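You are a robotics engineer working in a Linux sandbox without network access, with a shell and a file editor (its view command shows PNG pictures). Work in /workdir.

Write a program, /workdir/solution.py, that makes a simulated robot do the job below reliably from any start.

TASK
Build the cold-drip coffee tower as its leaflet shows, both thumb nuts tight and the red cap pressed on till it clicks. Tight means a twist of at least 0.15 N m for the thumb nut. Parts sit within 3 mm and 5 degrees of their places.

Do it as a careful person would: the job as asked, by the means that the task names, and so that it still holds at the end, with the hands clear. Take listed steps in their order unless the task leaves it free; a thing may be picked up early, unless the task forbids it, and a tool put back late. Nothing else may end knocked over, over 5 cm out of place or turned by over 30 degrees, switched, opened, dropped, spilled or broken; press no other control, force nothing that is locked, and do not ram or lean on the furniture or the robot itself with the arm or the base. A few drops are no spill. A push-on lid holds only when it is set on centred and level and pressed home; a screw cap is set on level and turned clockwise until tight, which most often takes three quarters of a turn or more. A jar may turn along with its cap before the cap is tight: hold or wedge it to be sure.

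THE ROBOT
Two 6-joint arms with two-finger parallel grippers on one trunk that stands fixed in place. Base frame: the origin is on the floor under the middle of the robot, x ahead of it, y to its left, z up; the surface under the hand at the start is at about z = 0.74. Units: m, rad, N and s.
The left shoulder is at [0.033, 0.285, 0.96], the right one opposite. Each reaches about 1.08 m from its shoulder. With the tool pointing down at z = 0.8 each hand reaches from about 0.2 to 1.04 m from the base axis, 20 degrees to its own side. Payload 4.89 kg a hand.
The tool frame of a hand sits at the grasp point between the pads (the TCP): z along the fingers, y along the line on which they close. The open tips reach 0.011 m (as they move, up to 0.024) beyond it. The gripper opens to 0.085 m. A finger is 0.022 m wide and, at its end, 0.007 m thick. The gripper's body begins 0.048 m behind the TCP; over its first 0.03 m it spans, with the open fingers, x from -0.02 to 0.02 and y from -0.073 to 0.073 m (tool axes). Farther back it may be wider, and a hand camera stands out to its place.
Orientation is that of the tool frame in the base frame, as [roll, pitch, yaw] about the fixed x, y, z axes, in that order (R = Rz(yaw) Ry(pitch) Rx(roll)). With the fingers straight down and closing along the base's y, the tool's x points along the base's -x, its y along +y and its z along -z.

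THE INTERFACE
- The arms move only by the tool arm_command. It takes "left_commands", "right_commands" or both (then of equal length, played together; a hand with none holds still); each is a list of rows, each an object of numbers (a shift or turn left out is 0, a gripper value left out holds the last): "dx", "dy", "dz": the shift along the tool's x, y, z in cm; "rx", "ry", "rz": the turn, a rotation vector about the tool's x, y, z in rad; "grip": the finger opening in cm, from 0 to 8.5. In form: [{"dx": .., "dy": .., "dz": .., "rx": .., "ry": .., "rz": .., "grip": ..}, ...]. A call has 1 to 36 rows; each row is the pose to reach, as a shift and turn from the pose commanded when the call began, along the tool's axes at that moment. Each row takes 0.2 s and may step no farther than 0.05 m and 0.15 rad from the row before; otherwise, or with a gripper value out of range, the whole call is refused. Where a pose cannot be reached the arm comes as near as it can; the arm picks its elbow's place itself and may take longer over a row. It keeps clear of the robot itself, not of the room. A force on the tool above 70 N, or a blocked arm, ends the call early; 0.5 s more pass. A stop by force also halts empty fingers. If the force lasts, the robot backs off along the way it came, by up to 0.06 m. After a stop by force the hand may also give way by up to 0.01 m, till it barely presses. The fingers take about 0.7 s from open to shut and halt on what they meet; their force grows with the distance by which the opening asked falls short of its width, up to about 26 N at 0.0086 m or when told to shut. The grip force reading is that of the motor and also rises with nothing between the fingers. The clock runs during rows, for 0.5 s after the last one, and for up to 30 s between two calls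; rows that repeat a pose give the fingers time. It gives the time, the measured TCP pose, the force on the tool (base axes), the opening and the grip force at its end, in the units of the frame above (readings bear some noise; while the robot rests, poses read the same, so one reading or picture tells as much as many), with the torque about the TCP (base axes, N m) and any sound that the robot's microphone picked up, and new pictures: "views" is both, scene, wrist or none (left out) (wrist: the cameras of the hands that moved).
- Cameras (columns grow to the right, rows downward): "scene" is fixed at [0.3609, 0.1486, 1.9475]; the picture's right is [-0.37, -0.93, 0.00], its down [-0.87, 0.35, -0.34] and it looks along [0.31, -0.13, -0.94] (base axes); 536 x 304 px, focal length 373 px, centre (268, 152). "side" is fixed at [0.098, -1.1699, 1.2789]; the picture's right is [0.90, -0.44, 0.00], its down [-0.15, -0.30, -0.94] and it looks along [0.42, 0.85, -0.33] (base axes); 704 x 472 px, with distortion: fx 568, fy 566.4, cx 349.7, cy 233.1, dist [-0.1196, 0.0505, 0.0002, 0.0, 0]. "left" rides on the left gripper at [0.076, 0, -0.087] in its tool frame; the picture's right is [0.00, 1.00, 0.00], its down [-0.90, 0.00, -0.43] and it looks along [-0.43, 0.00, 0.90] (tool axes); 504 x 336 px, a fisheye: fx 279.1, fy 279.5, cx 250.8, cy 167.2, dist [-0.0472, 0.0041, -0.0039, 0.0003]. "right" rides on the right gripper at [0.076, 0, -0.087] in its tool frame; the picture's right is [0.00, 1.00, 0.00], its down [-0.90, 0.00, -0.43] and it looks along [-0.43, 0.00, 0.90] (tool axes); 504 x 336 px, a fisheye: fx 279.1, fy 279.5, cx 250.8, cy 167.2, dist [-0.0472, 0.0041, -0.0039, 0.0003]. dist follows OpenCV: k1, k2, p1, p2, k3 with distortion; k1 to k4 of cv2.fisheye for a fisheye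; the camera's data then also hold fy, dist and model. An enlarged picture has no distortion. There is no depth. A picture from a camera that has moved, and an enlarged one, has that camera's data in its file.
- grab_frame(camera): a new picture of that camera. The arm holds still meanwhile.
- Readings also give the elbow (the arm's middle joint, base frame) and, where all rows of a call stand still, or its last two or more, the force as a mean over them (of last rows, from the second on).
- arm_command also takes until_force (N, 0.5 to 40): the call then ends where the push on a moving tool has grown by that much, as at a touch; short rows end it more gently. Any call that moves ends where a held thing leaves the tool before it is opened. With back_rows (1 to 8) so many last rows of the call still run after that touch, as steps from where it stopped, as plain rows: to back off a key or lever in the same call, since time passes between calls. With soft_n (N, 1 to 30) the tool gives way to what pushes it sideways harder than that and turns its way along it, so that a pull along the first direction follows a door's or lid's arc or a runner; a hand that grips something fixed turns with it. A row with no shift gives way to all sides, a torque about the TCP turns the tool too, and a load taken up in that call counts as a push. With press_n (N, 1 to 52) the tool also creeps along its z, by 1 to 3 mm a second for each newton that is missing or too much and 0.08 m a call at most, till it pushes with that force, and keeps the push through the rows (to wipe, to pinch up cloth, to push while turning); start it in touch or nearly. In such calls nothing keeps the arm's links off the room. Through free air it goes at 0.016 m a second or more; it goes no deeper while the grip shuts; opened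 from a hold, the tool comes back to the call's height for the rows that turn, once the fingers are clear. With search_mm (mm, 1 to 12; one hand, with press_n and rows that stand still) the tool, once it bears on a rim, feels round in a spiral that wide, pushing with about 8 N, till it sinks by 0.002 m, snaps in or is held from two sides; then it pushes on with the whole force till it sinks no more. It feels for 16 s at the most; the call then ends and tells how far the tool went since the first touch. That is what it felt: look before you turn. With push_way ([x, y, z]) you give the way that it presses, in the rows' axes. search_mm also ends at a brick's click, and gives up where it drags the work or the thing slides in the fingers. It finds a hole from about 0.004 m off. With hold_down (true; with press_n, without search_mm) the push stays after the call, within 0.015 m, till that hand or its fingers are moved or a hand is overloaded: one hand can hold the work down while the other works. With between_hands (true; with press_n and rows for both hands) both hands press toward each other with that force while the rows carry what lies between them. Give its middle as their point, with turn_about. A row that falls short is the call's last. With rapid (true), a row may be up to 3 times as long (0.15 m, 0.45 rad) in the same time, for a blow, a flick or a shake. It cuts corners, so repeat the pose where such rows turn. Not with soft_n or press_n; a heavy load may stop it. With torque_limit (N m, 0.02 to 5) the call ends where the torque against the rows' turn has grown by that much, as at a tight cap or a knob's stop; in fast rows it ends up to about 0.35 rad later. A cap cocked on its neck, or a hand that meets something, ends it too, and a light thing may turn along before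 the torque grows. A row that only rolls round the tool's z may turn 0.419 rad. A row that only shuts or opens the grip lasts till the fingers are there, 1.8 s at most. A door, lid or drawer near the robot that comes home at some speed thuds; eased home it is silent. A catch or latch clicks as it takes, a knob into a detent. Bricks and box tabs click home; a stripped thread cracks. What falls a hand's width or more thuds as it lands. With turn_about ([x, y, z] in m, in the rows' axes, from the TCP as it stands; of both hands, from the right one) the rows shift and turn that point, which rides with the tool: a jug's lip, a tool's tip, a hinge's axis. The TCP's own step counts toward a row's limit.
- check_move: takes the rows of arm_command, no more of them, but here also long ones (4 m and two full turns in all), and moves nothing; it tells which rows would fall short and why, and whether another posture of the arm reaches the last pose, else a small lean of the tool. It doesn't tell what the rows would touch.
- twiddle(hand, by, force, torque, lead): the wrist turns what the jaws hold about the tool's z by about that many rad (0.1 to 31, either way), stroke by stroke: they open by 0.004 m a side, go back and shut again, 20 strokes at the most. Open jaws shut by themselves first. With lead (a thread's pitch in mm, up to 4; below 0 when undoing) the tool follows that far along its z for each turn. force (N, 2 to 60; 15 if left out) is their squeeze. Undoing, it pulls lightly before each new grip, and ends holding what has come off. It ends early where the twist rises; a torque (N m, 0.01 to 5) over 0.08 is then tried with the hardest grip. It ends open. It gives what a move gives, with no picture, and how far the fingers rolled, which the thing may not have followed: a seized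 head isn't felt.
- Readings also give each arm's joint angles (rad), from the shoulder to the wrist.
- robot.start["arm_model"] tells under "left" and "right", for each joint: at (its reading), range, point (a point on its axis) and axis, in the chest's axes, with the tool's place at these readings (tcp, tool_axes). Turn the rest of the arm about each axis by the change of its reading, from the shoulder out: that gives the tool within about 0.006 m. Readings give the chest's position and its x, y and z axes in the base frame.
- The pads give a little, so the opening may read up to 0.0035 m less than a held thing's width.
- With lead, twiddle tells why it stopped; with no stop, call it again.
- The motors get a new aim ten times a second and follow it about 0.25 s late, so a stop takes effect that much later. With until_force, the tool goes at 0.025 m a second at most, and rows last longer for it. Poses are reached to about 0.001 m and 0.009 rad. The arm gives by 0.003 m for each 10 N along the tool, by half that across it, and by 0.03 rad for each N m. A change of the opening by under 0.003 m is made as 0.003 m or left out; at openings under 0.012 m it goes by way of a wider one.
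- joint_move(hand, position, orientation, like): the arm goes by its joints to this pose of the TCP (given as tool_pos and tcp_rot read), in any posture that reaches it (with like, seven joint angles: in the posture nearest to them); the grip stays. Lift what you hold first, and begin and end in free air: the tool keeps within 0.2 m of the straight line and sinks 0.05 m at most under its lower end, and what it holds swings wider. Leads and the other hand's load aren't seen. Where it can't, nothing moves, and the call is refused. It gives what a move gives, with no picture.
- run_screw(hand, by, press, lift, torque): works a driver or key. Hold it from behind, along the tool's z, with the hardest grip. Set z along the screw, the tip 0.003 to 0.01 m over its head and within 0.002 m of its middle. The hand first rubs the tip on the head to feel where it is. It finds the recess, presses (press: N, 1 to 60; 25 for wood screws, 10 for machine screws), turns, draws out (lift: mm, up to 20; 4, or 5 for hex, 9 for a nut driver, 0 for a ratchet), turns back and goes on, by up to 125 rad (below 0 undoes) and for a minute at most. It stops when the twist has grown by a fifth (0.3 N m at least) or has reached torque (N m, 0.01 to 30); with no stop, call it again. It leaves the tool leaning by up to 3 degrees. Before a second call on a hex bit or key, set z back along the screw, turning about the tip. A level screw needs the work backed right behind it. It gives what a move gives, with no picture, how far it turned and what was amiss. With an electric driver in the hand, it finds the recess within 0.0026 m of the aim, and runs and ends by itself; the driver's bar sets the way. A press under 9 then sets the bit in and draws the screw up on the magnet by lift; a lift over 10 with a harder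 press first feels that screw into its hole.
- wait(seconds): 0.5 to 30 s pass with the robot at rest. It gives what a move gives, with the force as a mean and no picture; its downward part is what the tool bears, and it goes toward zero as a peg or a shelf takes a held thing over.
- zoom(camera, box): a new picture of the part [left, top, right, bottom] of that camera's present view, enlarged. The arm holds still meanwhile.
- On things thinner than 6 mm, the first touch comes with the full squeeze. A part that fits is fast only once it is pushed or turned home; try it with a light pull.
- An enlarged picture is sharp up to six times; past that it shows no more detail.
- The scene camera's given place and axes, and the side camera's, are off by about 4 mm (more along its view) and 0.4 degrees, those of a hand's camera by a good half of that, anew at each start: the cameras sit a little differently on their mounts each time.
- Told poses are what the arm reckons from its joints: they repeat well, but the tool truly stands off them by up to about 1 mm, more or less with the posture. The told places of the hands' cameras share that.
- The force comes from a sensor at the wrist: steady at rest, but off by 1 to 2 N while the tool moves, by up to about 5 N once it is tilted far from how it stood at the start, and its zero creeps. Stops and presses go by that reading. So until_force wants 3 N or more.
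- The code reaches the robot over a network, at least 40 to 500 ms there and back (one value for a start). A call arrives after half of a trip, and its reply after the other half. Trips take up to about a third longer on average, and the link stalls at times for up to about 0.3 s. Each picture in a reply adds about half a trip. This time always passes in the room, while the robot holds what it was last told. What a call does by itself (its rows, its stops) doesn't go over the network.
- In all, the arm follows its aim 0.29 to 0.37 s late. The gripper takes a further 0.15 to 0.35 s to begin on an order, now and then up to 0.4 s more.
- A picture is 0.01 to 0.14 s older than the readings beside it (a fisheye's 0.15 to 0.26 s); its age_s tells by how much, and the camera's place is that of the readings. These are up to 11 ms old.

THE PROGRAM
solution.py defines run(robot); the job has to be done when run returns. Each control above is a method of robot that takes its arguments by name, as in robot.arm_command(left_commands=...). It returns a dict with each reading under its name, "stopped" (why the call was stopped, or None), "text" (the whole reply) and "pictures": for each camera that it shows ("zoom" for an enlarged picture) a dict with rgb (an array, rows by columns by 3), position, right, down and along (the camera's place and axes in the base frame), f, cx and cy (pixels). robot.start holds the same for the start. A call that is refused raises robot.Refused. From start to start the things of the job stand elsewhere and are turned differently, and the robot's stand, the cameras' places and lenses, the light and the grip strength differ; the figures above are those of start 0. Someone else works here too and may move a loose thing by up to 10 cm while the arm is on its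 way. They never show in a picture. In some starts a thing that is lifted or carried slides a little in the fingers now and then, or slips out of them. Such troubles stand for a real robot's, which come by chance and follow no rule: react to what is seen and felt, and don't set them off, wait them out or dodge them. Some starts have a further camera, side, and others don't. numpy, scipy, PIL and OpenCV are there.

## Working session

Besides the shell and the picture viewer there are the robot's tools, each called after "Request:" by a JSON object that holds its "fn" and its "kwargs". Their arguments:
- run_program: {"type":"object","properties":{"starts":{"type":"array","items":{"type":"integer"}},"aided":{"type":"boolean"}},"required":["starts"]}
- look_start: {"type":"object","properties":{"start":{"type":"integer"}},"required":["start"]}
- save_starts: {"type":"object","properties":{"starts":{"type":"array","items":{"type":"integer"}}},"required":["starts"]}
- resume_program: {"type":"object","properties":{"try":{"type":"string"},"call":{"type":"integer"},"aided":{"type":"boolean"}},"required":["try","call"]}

Start 0 reads:
time: 0.0
left_tool_pos: [0.5281, 0.1889, 1.0025]
left_tcp_rot: [-3.142, 0.0, -3.141]
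left_wrist_force: [-0.2, 0.0, 0.2]
left_torque: [0.0, -0.02, 0.0]
left_grip_width: 0.0852
left_grasp_force: 0.1
left_joint angles: [0.199, 0.089, 0.0, 1.843, 1.932, 1.571, 0.199]
left_elbow: [0.096, 0.4061, 1.3831]
right_tool_pos: [0.6455, -0.3426, 1.0159]
right_tcp_rot: [3.142, 0.002, 3.141]
right_wrist_force: [0.2, -0.2, 0.2]
right_torque: [0.02, 0.03, 0.0]
right_grip_width: 0.0852
right_grasp_force: 0.0
right_joint angles: [-0.098, 0.239, 0.0, 1.63, 1.869, 1.571, -0.098]
right_elbow: [0.1612, -0.423, 1.373]
chest position: [0.0001, 0.0001, 0.9599]
chest axes: [[1.0, 0.0, 0.0], [0.0, 1.0, 0.0], [0.0, 0.0, 1.0]]
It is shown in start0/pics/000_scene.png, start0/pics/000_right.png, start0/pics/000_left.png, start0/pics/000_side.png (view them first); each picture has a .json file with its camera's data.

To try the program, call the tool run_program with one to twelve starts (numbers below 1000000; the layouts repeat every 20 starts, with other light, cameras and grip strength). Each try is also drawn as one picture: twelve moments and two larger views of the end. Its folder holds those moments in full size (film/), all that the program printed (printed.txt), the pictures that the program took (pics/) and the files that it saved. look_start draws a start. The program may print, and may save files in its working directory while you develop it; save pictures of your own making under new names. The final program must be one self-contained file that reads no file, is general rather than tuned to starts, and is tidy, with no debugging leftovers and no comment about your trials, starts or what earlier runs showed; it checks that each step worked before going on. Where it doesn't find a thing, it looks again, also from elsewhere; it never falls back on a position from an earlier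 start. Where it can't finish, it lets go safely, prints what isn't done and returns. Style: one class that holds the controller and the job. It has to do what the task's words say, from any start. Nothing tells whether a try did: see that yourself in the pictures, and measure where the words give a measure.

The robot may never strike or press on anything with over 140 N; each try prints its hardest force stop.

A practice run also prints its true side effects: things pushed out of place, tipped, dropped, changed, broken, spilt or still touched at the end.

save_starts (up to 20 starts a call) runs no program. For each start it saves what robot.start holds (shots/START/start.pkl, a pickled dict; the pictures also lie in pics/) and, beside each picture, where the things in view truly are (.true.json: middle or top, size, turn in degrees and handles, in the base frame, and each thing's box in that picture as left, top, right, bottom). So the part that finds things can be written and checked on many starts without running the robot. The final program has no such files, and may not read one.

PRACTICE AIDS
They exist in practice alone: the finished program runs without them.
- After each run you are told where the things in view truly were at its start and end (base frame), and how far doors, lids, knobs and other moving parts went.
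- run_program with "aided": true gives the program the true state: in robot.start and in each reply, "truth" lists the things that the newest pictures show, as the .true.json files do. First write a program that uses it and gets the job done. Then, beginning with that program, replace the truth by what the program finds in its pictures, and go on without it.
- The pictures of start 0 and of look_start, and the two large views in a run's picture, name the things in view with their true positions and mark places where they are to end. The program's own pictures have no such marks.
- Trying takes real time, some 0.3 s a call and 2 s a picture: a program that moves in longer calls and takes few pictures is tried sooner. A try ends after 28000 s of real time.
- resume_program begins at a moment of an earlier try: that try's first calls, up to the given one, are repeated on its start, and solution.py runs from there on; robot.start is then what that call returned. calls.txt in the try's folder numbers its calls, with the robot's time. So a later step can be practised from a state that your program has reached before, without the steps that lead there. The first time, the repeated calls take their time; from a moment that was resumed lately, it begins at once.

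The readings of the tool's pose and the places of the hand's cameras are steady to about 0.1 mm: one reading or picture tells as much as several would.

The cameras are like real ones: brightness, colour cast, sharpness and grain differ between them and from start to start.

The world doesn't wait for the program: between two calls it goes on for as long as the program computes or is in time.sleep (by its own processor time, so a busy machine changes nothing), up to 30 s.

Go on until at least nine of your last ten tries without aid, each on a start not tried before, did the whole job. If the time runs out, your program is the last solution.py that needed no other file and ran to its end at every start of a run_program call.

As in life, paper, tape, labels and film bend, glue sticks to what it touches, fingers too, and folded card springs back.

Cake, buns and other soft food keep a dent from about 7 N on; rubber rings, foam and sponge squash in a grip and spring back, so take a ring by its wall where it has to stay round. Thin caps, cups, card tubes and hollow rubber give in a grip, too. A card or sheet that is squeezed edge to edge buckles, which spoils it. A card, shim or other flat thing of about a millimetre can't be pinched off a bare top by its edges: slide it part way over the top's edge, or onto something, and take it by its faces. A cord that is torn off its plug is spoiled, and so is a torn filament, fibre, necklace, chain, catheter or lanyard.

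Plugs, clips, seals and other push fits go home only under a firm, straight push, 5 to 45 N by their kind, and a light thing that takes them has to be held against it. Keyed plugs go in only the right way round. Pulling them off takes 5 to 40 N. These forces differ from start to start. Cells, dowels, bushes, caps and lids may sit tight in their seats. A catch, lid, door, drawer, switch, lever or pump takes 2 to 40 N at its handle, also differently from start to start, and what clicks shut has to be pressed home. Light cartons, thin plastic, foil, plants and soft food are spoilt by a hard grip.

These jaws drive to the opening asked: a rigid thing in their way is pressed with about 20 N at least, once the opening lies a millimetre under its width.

```bash
cd /workdir; ls -laR . | head -60; cat start0/pics/*.json; nproc; python3 -c "import cv2, numpy, scipy; print(cv2.__version__, numpy.__version__, scipy.__version__)"
```

```text
.:
total 16
drwxr-xr-x  4 agent agent 4096 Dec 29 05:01 .
drwxr-xr-x 22 root  root  4096 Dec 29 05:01 ..
drwxr-xr-x  2 agent agent 4096 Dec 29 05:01 pics
drwxr-xr-x  3 agent agent 4096 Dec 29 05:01 start0

./pics:
total 8
drwxr-xr-x 2 agent agent 4096 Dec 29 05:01 .
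drwxr-xr-x 4 agent agent 4096 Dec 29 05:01 ..

./start0:
total 12
drwxr-xr-x 3 agent agent 4096 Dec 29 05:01 .
drwxr-xr-x 4 agent agent 4096 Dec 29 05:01 ..
drwxr-xr-x 2 agent agent 4096 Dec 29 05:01 pics

./start0/pics:
total 1336
drwxr-xr-x 2 agent agent   4096 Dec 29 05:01 .
drwxr-xr-x 3 agent agent   4096 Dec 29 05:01 ..
-rw-r--r-- 1 agent agent    273 Jan  1  1970 000_left.json
-rw-r--r-- 1 agent agent 286270 Jan  1  1970 000_left.png
-rw-r--r-- 1 agent agent    271 Jan  1  1970 000_right.json
-rw-r--r-- 1 agent agent 264243 Jan  1  1970 000_right.png
-rw-r--r-- 1 agent agent    197 Jan  1  1970 000_scene.json
-rw-r--r-- 1 agent agent 279487 Jan  1  1970 000_scene.png
-rw-r--r-- 1 agent agent    273 Jan  1  1970 000_side.json
-rw-r--r-- 1 agent agent 506947 Jan  1  1970 000_side.png
{"position": [0.4526, 0.1893, 1.0899], "right": [0.0022, 1.0, 0.0004], "down": [0.9031, -0.0021, 0.4295], "along": [0.4295, -0.0006, -0.9031], "f": 279.1, "cx": 250.8, "cy": 167.2, "fy": 279.5, "dist": [-0.0472, 0.0041, -0.0039, 0.0003], "model": "fisheye", "age_s": 0.253}{"position": [0.5694, -0.3421, 1.1034], "right": [0.0009, 1.0, 0.0], "down": [0.9026, -0.0008, 0.4304], "along": [0.4304, -0.0004, -0.9026], "f": 279.1, "cx": 250.8, "cy": 167.2, "fy": 279.5, "dist": [-0.0472, 0.0041, -0.0039, 0.0003], "model": "fisheye", "age_s": 0.187}{"position": [0.3609, 0.1486, 1.9475], "right": [-0.3705, -0.9288, 0.0], "down": [-0.8741, 0.3486, -0.3383], "along": [0.3143, -0.1253, -0.941], "f": 373.4, "cx": 268.0, "cy": 152.0, "age_s": 0.04}{"position": [0.098, -1.1699, 1.2789], "right": [0.8959, -0.4442, 0.0], "down": [-0.1468, -0.2961, -0.9438], "along": [0.4193, 0.8456, -0.3305], "f": 568.0, "cx": 349.7, "cy": 233.1, "fy": 566.4, "dist": [-0.1196, 0.0505, 0.0002, 0.0, 0], "model": "radial", "age_s":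 0.024}2
4.12.0 2.3.5 1.16.1
```

View /workdir/start0/pics/000_scene.png

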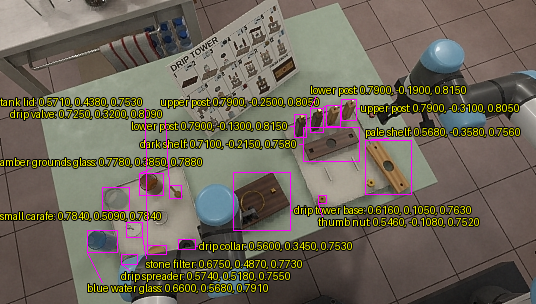

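View /workdir/start0/pics/000_side.png

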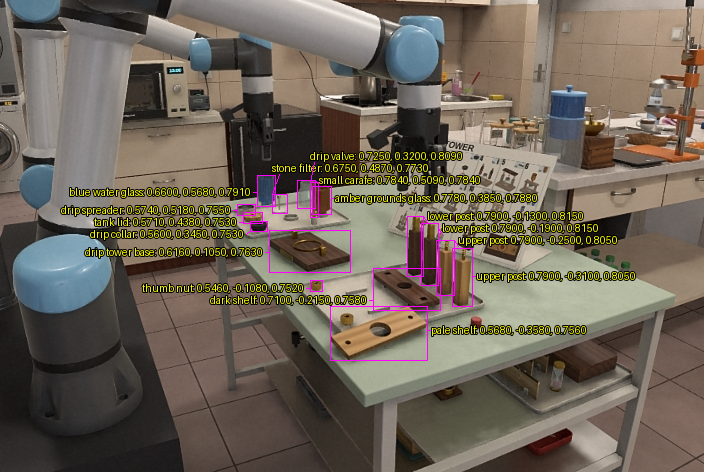

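View /workdir/start0/pics/000_left.png

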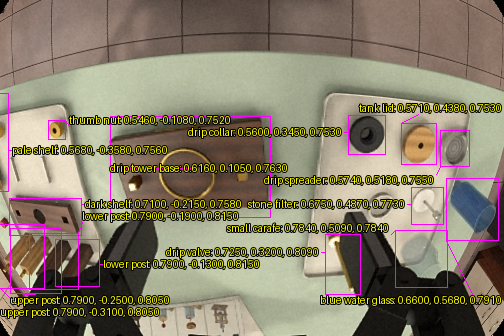

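View /workdir/start0/pics/000_right.png

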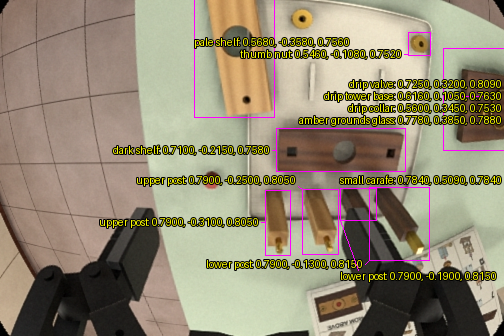

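Request:
{"fn": "save_starts", "kwargs": {"starts": [0,1,2,3,4,5,6,7,8,9,10,11,12,13,14,15,16,17,18,19]}}

```text
shots/0: start.pkl, pics/000_scene.true.json, pics/000_right.true.json, pics/000_left.true.json, pics/000_side.true.json
shots/1: start.pkl, pics/000_scene.true.json, pics/000_right.true.json, pics/000_left.true.json, pics/000_side.true.json
shots/2: start.pkl, pics/000_scene.true.json, pics/000_right.true.json, pics/000_left.true.json, pics/000_side.true.json
shots/3: start.pkl, pics/000_scene.true.json, pics/000_right.true.json, pics/000_left.true.json, pics/000_side.true.json
shots/4: start.pkl, pics/000_scene.true.json, pics/000_right.true.json, pics/000_left.true.json, pics/000_side.true.json
shots/5: start.pkl, pics/000_scene.true.json, pics/000_right.true.json, pics/000_left.true.json, pics/000_side.true.json
shots/6: start.pkl, pics/000_scene.true.json, pics/000_right.true.json, pics/000_left.true.json, pics/000_side.true.json
shots/7: start.pkl, pics/000_scene.true.json, pics/000_right.true.json, pics/000_left.true.json, pics/000_side.true.json
shots/8: start.pkl, pics/000_scene.true.json, pics/000_right.true.json, pics/000_left.true.json, pics/000_side.true.json
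shots/9: start.pkl, pics/000_scene.true.json, pics/000_right.true.json, pics/000_left.true.json, pics/000_side.true.json
shots/10: start.pkl, pics/000_scene.true.json, pics/000_right.true.json, pics/000_left.true.json, pics/000_side.true.json
shots/11: start.pkl, pics/000_scene.true.json, pics/000_right.true.json, pics/000_left.true.json, pics/000_side.true.json
shots/12: start.pkl, pics/000_scene.true.json, pics/000_right.true.json, pics/000_left.true.json, pics/000_side.true.json
shots/13: start.pkl, pics/000_scene.true.json, pics/000_right.true.json, pics/000_left.true.json, pics/000_side.true.json
shots/14: start.pkl, pics/000_scene.true.json, pics/000_right.true.json, pics/000_left.true.json, pics/000_side.true.json
shots/15: start.pkl, pics/000_scene.true.json, pics/000_right.true.json, pics/000_left.true.json, pics/000_side.true.json
shots/16: start.pkl, pics/000_scene.true.json, pics/000_right.true.json, pics/000_left.true.json, pics/000_side.true.json
shots/17: start.pkl, pics/000_scene.true.json, pics/000_right.true.json, pics/000_left.true.json, pics/000_side.true.json
shots/18: start.pkl, pics/000_scene.true.json, pics/000_right.true.json, pics/000_left.true.json, pics/000_side.true.json
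shots/19: start.pkl, pics/000_scene.true.json, pics/000_right.true.json, pics/000_left.true.json, pics/000_side.true.json
```

```bash
cd /workdir; ls shots/0 shots/0/pics; cat shots/0/pics/000_scene.true.json; echo; python3 -c "
import pickle
d=pickle.load(open('shots/0/start.pkl','rb'))
for k,v in d.items():
    if k=='pictures':
        for c,p in v.items(): print(c,{kk:(vv if kk!='rgb' else vv.shape) for kk,vv in p.items()})
    else: print(k,':',v)
"
```

```text
shots/0:
pics
start.pkl

shots/0/pics:
000_left.json
000_left.png
000_left.true.json
000_right.json
000_right.png
000_right.true.json
000_scene.json
000_scene.png
000_scene.true.json
000_side.json
000_side.png
000_side.true.json
{"time_s": 0.0, "things": [{"name": "drip tower base", "centre": [0.616, 0.105, 0.763], "size": [0.21, 0.124, 0.046], "yaw": -84.0, "tilt": 0, "foot_top_z": [0.74, 0.786], "box": [233, 172, 290, 230]}, {"name": "small carafe", "centre": [0.784, 0.509, 0.784], "size": [0.066, 0.066, 0.08], "yaw": 71.0, "tilt": 0, "foot_top_z": [0.744, 0.824], "box": [102, 187, 129, 210]}, {"name": "drip collar", "centre": [0.56, 0.345, 0.753], "size": [0.05, 0.05, 0.019], "yaw": -90.0, "tilt": 0, "foot_top_z": [0.744, 0.763], "box": [178, 239, 195, 249]}, {"name": "lower post", "centre": [0.79, -0.13, 0.815], "size": [0.024, 0.024, 0.142], "yaw": -90.0, "tilt": 0, "foot_top_z": [0.744, 0.886], "box": [294, 114, 306, 137]}, {"name": "upper post", "centre": [0.79, -0.25, 0.805], "size": [0.024, 0.024, 0.123], "yaw": -90.0, "tilt": 0, "foot_top_z": [0.744, 0.867], "box": [326, 105, 340, 126]}, {"name": "lower post", "centre": [0.79, -0.19, 0.815], "size": [0.024, 0.024, 0.142], "yaw": -90.0, "tilt": 0, "foot_top_z": [0.744, 0.886], "box": [310, 108, 323, 132]}, {"name": "upper post", "centre": [0.79, -0.31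, 0.805], "size": [0.024, 0.024, 0.123], "yaw": -90.0, "tilt": 0, "foot_top_z": [0.744, 0.867], "box": [341, 99, 356, 120]}, {"name": "dark shelf", "centre": [0.71, -0.215, 0.758], "size": [0.184, 0.058, 0.012], "yaw": -90.0, "tilt": 0, "foot_top_z": [0.752, 0.764], "box": [303, 127, 359, 161]}, {"name": "pale shelf", "centre": [0.568, -0.358, 0.756], "size": [0.184, 0.058, 0.012], "yaw": 9.0, "tilt": 14, "foot_top_z": [0.74, 0.773], "box": [365, 140, 411, 194]}, {"name": "amber grounds glass", "centre": [0.778, 0.385, 0.788], "size": [0.056, 0.056, 0.088], "yaw": -90.0, "tilt": 0, "foot_top_z": [0.744, 0.832], "box": [139, 173, 163, 195]}, {"name": "stone filter", "centre": [0.675, 0.487, 0.773], "size": [0.048, 0.048, 0.058], "yaw": -90.0, "tilt": 0, "foot_top_z": [0.744, 0.802], "box": [126, 222, 142, 237]}, {"name": "drip spreader", "centre": [0.574, 0.518, 0.755], "size": [0.056, 0.056, 0.02], "yaw": -88.0, "tilt": 2, "foot_top_z": [0.744, 0.766], "box": [121, 254, 137, 264]}, {"name": "blue water glass", "centre": [0.66, 0.568, 0.791], "size": [0.056, 0.056, 0.102], "yaw": -95.0, "tilt": 0, "foot_top_z": [0.74, 0.842], "box": [87, 230, 117, 252]}, {"name": "drip valve", "centre": [0.725, 0.32, 0.809], "size": [0.022, 0.022, 0.13], "yaw": -90.0, "tilt": 0, "foot_top_z": [0.744, 0.874], "box": [169, 185, 181, 198]}, {"name": "tank lid", "centre": [0.571, 0.438, 0.753], "size": [0.058, 0.058, 0.018], "yaw": -88.0, "tilt": 0, "foot_top_z": [0.744, 0.762], "box": [147, 245, 166, 254]}, {"name": "thumb nut", "centre": [0.546, -0.108, 0.752], "size": [0.026, 0.026, 0.016], "yaw": 104.0, "tilt": 0, "foot_top_z": [0.744, 0.76], "box": [318, 195, 326, 203]}]}
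stopped : None
text : time: 0.0
left_tool_pos: [0.5281, 0.1889, 1.0025]
left_tcp_rot: [-3.142, 0.0, -3.141]
left_wrist_force: [-0.2, 0.0, 0.2]
left_torque: [0.0, -0.02, 0.0]
left_grip_width: 0.0852
left_grasp_force: 0.1
left_joint angles: [0.199, 0.089, 0.0, 1.843, 1.932, 1.571, 0.199]
left_elbow: [0.096, 0.4061, 1.3831]
right_tool_pos: [0.6455, -0.3426, 1.0159]
right_tcp_rot: [3.142, 0.002, 3.141]
right_wrist_force: [0.2, -0.2, 0.2]
right_torque: [0.02, 0.03, 0.0]
right_grip_width: 0.0852
right_grasp_force: 0.0
right_joint angles: [-0.098, 0.239, 0.0, 1.63, 1.869, 1.571, -0.098]
right_elbow: [0.1612, -0.423, 1.373]
chest position: [0.0001, 0.0001, 0.9599]
chest axes: [[1.0, 0.0, 0.0], [0.0, 1.0, 0.0], [0.0, 0.0, 1.0]]
time : 0.0
left_tool_pos : [0.5281, 0.1889, 1.0025]
left_tcp_rot : [-3.142, 0.0, -3.141]
left_wrist_force : [-0.2, 0.0, 0.2]
left_torque : [0.0, -0.02, 0.0]
left_grip_width : 0.0852
left_grasp_force : 0.1
left_joint angles : [0.199, 0.089, 0.0, 1.843, 1.932, 1.571, 0.199]
left_elbow : [0.096, 0.4061, 1.3831]
right_tool_pos : [0.6455, -0.3426, 1.0159]
right_tcp_rot : [3.142, 0.002, 3.141]
right_wrist_force : [0.2, -0.2, 0.2]
right_torque : [0.02, 0.03, 0.0]
right_grip_width : 0.0852
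right_grasp_force : 0.0
right_joint angles : [-0.098, 0.239, 0.0, 1.63, 1.869, 1.571, -0.098]
right_elbow : [0.1612, -0.423, 1.373]
chest position : [0.0001, 0.0001, 0.9599]
chest axes : [[1.0, 0.0, 0.0], [0.0, 1.0, 0.0], [0.0, 0.0, 1.0]]
scene {'position': array([0.3609, 0.1486, 1.9475]), 'right': array([-0.3705, -0.9288,  0.    ]), 'down': array([-0.8741,  0.3486, -0.3383]), 'along': array([ 0.3143, -0.1253, -0.941 ]), 'f': 373.4, 'cx': 268.0, 'cy': 152.0, 'age_s': 0.04, 'rgb': (304, 536, 3)}
right {'position': array([ 0.5694, -0.3421,  1.1034]), 'right': array([9.e-04, 1.e+00, 0.e+00]), 'down': array([ 9.026e-01, -8.000e-04,  4.304e-01]), 'along': array([ 4.304e-01, -4.000e-04, -9.026e-01]), 'f': 279.1, 'cx': 250.8, 'cy': 167.2, 'fy': 279.5, 'dist': array([-0.0472,  0.0041, -0.0039,  0.0003]), 'model': 'fisheye', 'age_s': 0.187, 'rgb': (336, 504, 3)}
left {'position': array([0.4526, 0.1893, 1.0899]), 'right': array([2.2e-03, 1.0e+00, 4.0e-04]), 'down': array([ 0.9031, -0.0021,  0.4295]), 'along': array([ 4.295e-01, -6.000e-04, -9.031e-01]), 'f': 279.1, 'cx': 250.8, 'cy': 167.2, 'fy': 279.5, 'dist': array([-0.0472,  0.0041, -0.0039,  0.0003]), 'model': 'fisheye', 'age_s': 0.253, 'rgb': (336, 504, 3)}
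side {'position': array([ 0.098 , -1.1699,  1.2789]), 'right': array([ 0.8959, -0.4442,  0.    ]), 'down': array([-0.1468, -0.2961, -0.9438]), 'along': array([ 0.4193,  0.8456, -0.3305]), 'f': 568.0, 'cx': 349.7, 'cy': 233.1, 'fy': 566.4, 'dist': array([-0.1196,  0.0505,  0.0002,  0.    ,  0.    ]), 'model': 'radial', 'age_s': 0.024, 'rgb': (472, 704, 3)}
arm_model : {'left': {'at': [0.19914, 0.08936, 0.00017, 1.84377, 1.93278, 1.57045, 0.19897], 'range': [[-2.96706, 2.96706], [-1.65806, 1.95477], [0.0, 0.0], [0.03491, 2.86234], [-1.15192, 4.76475], [-2.96706, 2.96706], [-3.05433, 3.05433]], 'point': [[0.06, 0.42, 0.0], [0.0327, 0.2847, 0.0], [0.0327, 0.2847, 0.0], [0.0958, 0.4056, 0.4233], [0.4551, 0.3331, 0.2844], [0.4299, 0.2086, 0.2844], [0.5279, 0.1888, 0.1844]], 'axis': [[0.0, 0.0, -1.0], [0.1979, 0.9802, 0.0], [0.0, 0.0, 0.0], [0.1979, 0.9802, 0.0], [-0.1979, -0.9802, 0.0], [0.9802, -0.1979, -0.0002], [0.0003, 0.0002, 1.0]], 'slides': [False, False, False, False, False, False, False], 'tcp': [0.5279, 0.1888, 0.0424], 'tool_axes': [[-1.0, 0.0003, 0.0003], [0.0003, 1.0, -0.0002], [-0.0003, -0.0002, -1.0]]}, 'right': {'at': [-0.09704, 0.23841, 0.0, 1.63049, 1.86995, 1.57132, -0.09791], 'range': [[-2.96706, 2.96706], [-1.65806, 1.95477], [0.0, 0.0], [0.03491, 2.86234], [-1.15192, 4.76475], [-2.96706, 2.96706], [-3.05433, 3.05433]], 'point': [[0.06, -0.42, 0.0], [0.0734, -0.2826, 0.0], [0.0734, -0.2826, 0.0], [0.1606, -0.4228, 0.413], [0.5335, -0.4591, 0.2978], [0.5459, -0.3327, 0.2978], [0.6455, -0.3425, 0.1979]], 'axis': [[0.0, 0.0, 1.0], [0.097, 0.9953, 0.0], [0.0, 0.0, 0.0], [0.097, 0.9953, 0.0], [-0.097, -0.9953, 0.0], [-0.9953, 0.097, -0.001], [0.0009, -0.0006, -1.0]], 'slides': [False, False, False, False, False, False, False], 'tcp': [0.6456, -0.3425, 0.0559],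 'tool_axes': [[-1.0, -0.0008, -0.0009], [-0.0008, 1.0, -0.0006], [0.0009, -0.0006, -1.0]]}}
```

```bash
cd /workdir; cat > dump.py <<'E'
import json,glob,sys
for s in range(20):
    seen=[]
    for f in sorted(glob.glob(f'shots/{s}/pics/*.true.json')):
        for t in json.load(open(f))['things']:
            k=(t['name'],tuple(t.get('centre',t.get('top',[]))))
            if k not in [x[0] for x in seen]: seen.append((k,t))
    print('==',s)
    for k,t in sorted(seen,key=lambda x:x[0]):
        if len(sys.argv)>1 and s not in map(int,sys.argv[1:]): continue
        print('  ',t['name'],t.get('centre'),t['size'],t['yaw'],t['tilt'],t['foot_top_z'],{a:b for a,b in t.items() if a not in ('name','centre','size','yaw','tilt','foot_top_z','box')} or '')
E
python3 dump.py 0 1 2 3 4
```

```text
== 0
   amber grounds glass [0.778, 0.385, 0.788] [0.056, 0.056, 0.088] -90.0 0 [0.744, 0.832] 
   blue water glass [0.66, 0.568, 0.791] [0.056, 0.056, 0.102] -95.0 0 [0.74, 0.842] 
   dark shelf [0.71, -0.215, 0.758] [0.184, 0.058, 0.012] -90.0 0 [0.752, 0.764] 
   drip collar [0.56, 0.345, 0.753] [0.05, 0.05, 0.019] -90.0 0 [0.744, 0.763] 
   drip spreader [0.574, 0.518, 0.755] [0.056, 0.056, 0.02] -88.0 2 [0.744, 0.766] 
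   drip tower base [0.616, 0.105, 0.763] [0.21, 0.124, 0.046] -84.0 0 [0.74, 0.786] 
   drip valve [0.725, 0.32, 0.809] [0.022, 0.022, 0.13] -90.0 0 [0.744, 0.874] 
   lower post [0.79, -0.19, 0.815] [0.024, 0.024, 0.142] -90.0 0 [0.744, 0.886] 
   lower post [0.79, -0.13, 0.815] [0.024, 0.024, 0.142] -90.0 0 [0.744, 0.886] 
   pale shelf [0.568, -0.358, 0.756] [0.184, 0.058, 0.012] 9.0 14 [0.74, 0.773] 
   small carafe [0.784, 0.509, 0.784] [0.066, 0.066, 0.08] 71.0 0 [0.744, 0.824] 
   stone filter [0.675, 0.487, 0.773] [0.048, 0.048, 0.058] -90.0 0 [0.744, 0.802] 
   tank lid [0.571, 0.438, 0.753] [0.058, 0.058, 0.018] -88.0 0 [0.744, 0.762] 
   thumb nut [0.546, -0.108, 0.752] [0.026, 0.026, 0.016] 104.0 0 [0.744, 0.76] 
   upper post [0.79, -0.31, 0.805] [0.024, 0.024, 0.123] -90.0 0 [0.744, 0.867] 
   upper post [0.79, -0.25, 0.805] [0.024, 0.024, 0.123] -90.0 0 [0.744, 0.867] 
== 1
   amber grounds glass [0.778, 0.285, 0.788] [0.056, 0.056, 0.088] -90.0 0 [0.744, 0.832] 
   blue water glass [0.647, 0.252, 0.795] [0.056, 0.056, 0.102] -127.0 0 [0.744, 0.846] 
   dark shelf [0.715, -0.423, 0.759] [0.184, 0.058, 0.012] 85.0 1 [0.752, 0.766] 
   drip collar [0.56, 0.245, 0.753] [0.05, 0.05, 0.019] -90.0 0 [0.744, 0.763] 
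   drip spreader [0.585, 0.357, 0.754] [0.056, 0.056, 0.02] 51.0 0 [0.744, 0.764] 
   drip tower base [0.663, -0.007, 0.763] [0.21, 0.124, 0.046] -106.0 0 [0.74, 0.786] 
   drip valve [0.725, 0.22, 0.809] [0.022, 0.022, 0.13] -90.0 0 [0.744, 0.874] 
   lower post [0.791, -0.298, 0.815] [0.024, 0.024, 0.142] -91.0 0 [0.744, 0.886] 
   lower post [0.792, -0.238, 0.815] [0.024, 0.024, 0.142] -91.0 0 [0.744, 0.886] 
   pale shelf [0.618, -0.32, 0.758] [0.184, 0.058, 0.012] -91.0 0 [0.752, 0.764] 
   small carafe [0.775, 0.387, 0.784] [0.066, 0.066, 0.08] -90.0 0 [0.744, 0.824] 
   stone filter [0.672, 0.363, 0.773] [0.048, 0.048, 0.058] 44.0 0 [0.744, 0.802] 
   tank lid [0.606, 0.472, 0.752] [0.058, 0.058, 0.018] 142.0 7 [0.738, 0.766] 
   thumb nut [0.556, -0.207, 0.752] [0.026, 0.026, 0.016] 27.0 0 [0.744, 0.76] 
   upper post [0.789, -0.418, 0.805] [0.024, 0.024, 0.123] -91.0 0 [0.744, 0.867] 
   upper post [0.79, -0.358, 0.805] [0.024, 0.024, 0.123] -91.0 0 [0.744, 0.867] 
== 2
   amber grounds glass [0.778, 0.385, 0.788] [0.056, 0.056, 0.088] -90.0 0 [0.744, 0.832] 
   blue water glass [0.68, 0.397, 0.795] [0.056, 0.056, 0.102] -90.0 0 [0.744, 0.846] 
   dark shelf [0.71, -0.215, 0.758] [0.184, 0.058, 0.012] -90.0 0 [0.752, 0.764] 
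   drip collar [0.56, 0.345, 0.753] [0.05, 0.05, 0.019] -90.0 0 [0.744, 0.763] 
   drip spreader [0.569, 0.507, 0.754] [0.056, 0.056, 0.02] 128.0 0 [0.744, 0.764] 
   drip tower base [0.63, 0.096, 0.763] [0.21, 0.124, 0.046] -90.0 0 [0.74, 0.786] 
   drip valve [0.725, 0.32, 0.809] [0.022, 0.022, 0.13] -90.0 0 [0.744, 0.874] 
   lower post [0.79, -0.19, 0.815] [0.024, 0.024, 0.142] -90.0 0 [0.744, 0.886] 
   lower post [0.79, -0.13, 0.815] [0.024, 0.024, 0.142] -90.0 0 [0.744, 0.886] 
   pale shelf [0.618, -0.215, 0.758] [0.184, 0.058, 0.012] -90.0 0 [0.752, 0.764] 
   small carafe [0.762, 0.511, 0.784] [0.066, 0.066, 0.08] -57.0 0 [0.744, 0.824] 
   stone filter [0.675, 0.487, 0.773] [0.048, 0.048, 0.058] -90.0 0 [0.744, 0.802] 
   tank lid [0.585, 0.415, 0.753] [0.058, 0.058, 0.018] -90.0 0 [0.744, 0.762] 
   thumb nut [0.536, -0.124, 0.752] [0.026, 0.026, 0.016] -44.0 0 [0.744, 0.76] 
   upper post [0.79, -0.31, 0.805] [0.024, 0.024, 0.123] -90.0 0 [0.744, 0.867] 
   upper post [0.79, -0.25, 0.805] [0.024, 0.024, 0.123] -90.0 0 [0.744, 0.867] 
== 3
   amber grounds glass [0.94, 0.272, 0.788] [0.056, 0.056, 0.088] -73.0 0 [0.744, 0.832] 
   blue water glass [0.817, 0.311, 0.795] [0.056, 0.056, 0.102] -90.0 0 [0.744, 0.846] 
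   dark shelf [0.81, -0.315, 0.758] [0.184, 0.058, 0.012] -90.0 0 [0.752, 0.764] 
   drip collar [0.697, 0.26, 0.753] [0.05, 0.05, 0.019] -90.0 0 [0.744, 0.763] 
   drip spreader [0.713, 0.402, 0.754] [0.056, 0.056, 0.02] -90.0 0 [0.744, 0.764] 
   drip tower base [0.779, 0.003, 0.763] [0.21, 0.124, 0.046] -85.0 0 [0.74, 0.786] 
   drip valve [0.862, 0.234, 0.809] [0.022, 0.022, 0.13] -90.0 0 [0.744, 0.874] 
   lower post [0.89, -0.29, 0.815] [0.024, 0.024, 0.142] -90.0 0 [0.744, 0.886] 
   lower post [0.89, -0.23, 0.815] [0.024, 0.024, 0.142] -90.0 0 [0.744, 0.886] 
   pale shelf [0.718, -0.315, 0.758] [0.184, 0.058, 0.012] -90.0 0 [0.752, 0.764] 
   small carafe [0.892, 0.391, 0.784] [0.066, 0.066, 0.08] -96.0 0 [0.744, 0.824] 
   stone filter [0.797, 0.435, 0.773] [0.048, 0.048, 0.058] -47.0 0 [0.744, 0.802] 
   tank lid [0.722, 0.33, 0.753] [0.058, 0.058, 0.018] -90.0 0 [0.744, 0.762] 
   thumb nut [0.634, -0.23, 0.752] [0.026, 0.026, 0.016] 28.0 0 [0.744, 0.76] 
   upper post [0.89, -0.41, 0.805] [0.024, 0.024, 0.123] -90.0 0 [0.744, 0.867] 
   upper post [0.89, -0.35, 0.805] [0.024, 0.024, 0.123] -90.0 0 [0.744, 0.867] 
== 4
   amber grounds glass [0.878, 0.385, 0.788] [0.056, 0.056, 0.088] -90.0 0 [0.744, 0.832] 
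   blue water glass [0.705, 0.568, 0.791] [0.056, 0.056, 0.102] -159.0 0 [0.74, 0.842] 
   dark shelf [0.81, -0.356, 0.758] [0.184, 0.058, 0.012] -103.0 7 [0.74, 0.776] 
   drip collar [0.66, 0.345, 0.753] [0.05, 0.05, 0.019] -90.0 0 [0.744, 0.763] 
   drip spreader [0.675, 0.487, 0.754] [0.056, 0.056, 0.02] -90.0 0 [0.744, 0.764] 
   drip tower base [0.803, 0.131, 0.763] [0.21, 0.124, 0.046] -111.0 0 [0.74, 0.786] 
   drip valve [0.825, 0.32, 0.809] [0.022, 0.022, 0.13] -90.0 0 [0.744, 0.874] 
   lower post [0.89, -0.19, 0.815] [0.024, 0.024, 0.142] -90.0 0 [0.744, 0.886] 
   lower post [0.89, -0.13, 0.815] [0.024, 0.024, 0.142] -90.0 0 [0.744, 0.886] 
   pale shelf [0.718, -0.215, 0.758] [0.184, 0.058, 0.012] -90.0 0 [0.752, 0.764] 
   small carafe [0.875, 0.487, 0.784] [0.066, 0.066, 0.08] -90.0 0 [0.744, 0.824] 
   stone filter [0.775, 0.487, 0.773] [0.048, 0.048, 0.058] -90.0 0 [0.744, 0.802] 
   tank lid [0.734, 0.362, 0.753] [0.058, 0.058, 0.018] -101.0 0 [0.744, 0.762] 
   thumb nut [0.835, -0.14, 0.752] [0.026, 0.026, 0.016] -162.0 0 [0.744, 0.76] 
   upper post [0.89, -0.31, 0.805] [0.024, 0.024, 0.123] -90.0 0 [0.744, 0.867] 
   upper post [0.89, -0.25, 0.805] [0.024, 0.024, 0.123] -90.0 0 [0.744, 0.867] 
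== 5
== 6
== 7
== 8
== 9
== 10
== 11
== 12
== 13
== 14
== 15
== 16
== 17
== 18
== 19
```

```bash
cd /workdir; python3 -c "
from PIL import Image
for j in range(2):
  W=Image.new('RGB',(536*3,304*4))
  for i in range(10):
    im=Image.open(f'shots/{j*10+i}/pics/000_scene.png'); print(im.size)
    W.paste(im,((i%3)*536,(i//3)*304))
  W.save(f'pics/scenes{j}.png')
"
```

```text
(536, 304)
(536, 304)
(536, 304)
(536, 304)
(536, 304)
(536, 304)
(536, 304)
(536, 304)
(536, 304)
(536, 304)
(536, 304)
(536, 304)
(536, 304)
(536, 304)
(536, 304)
(536, 304)
(536, 304)
(536, 304)
(536, 304)
(536, 304)
```

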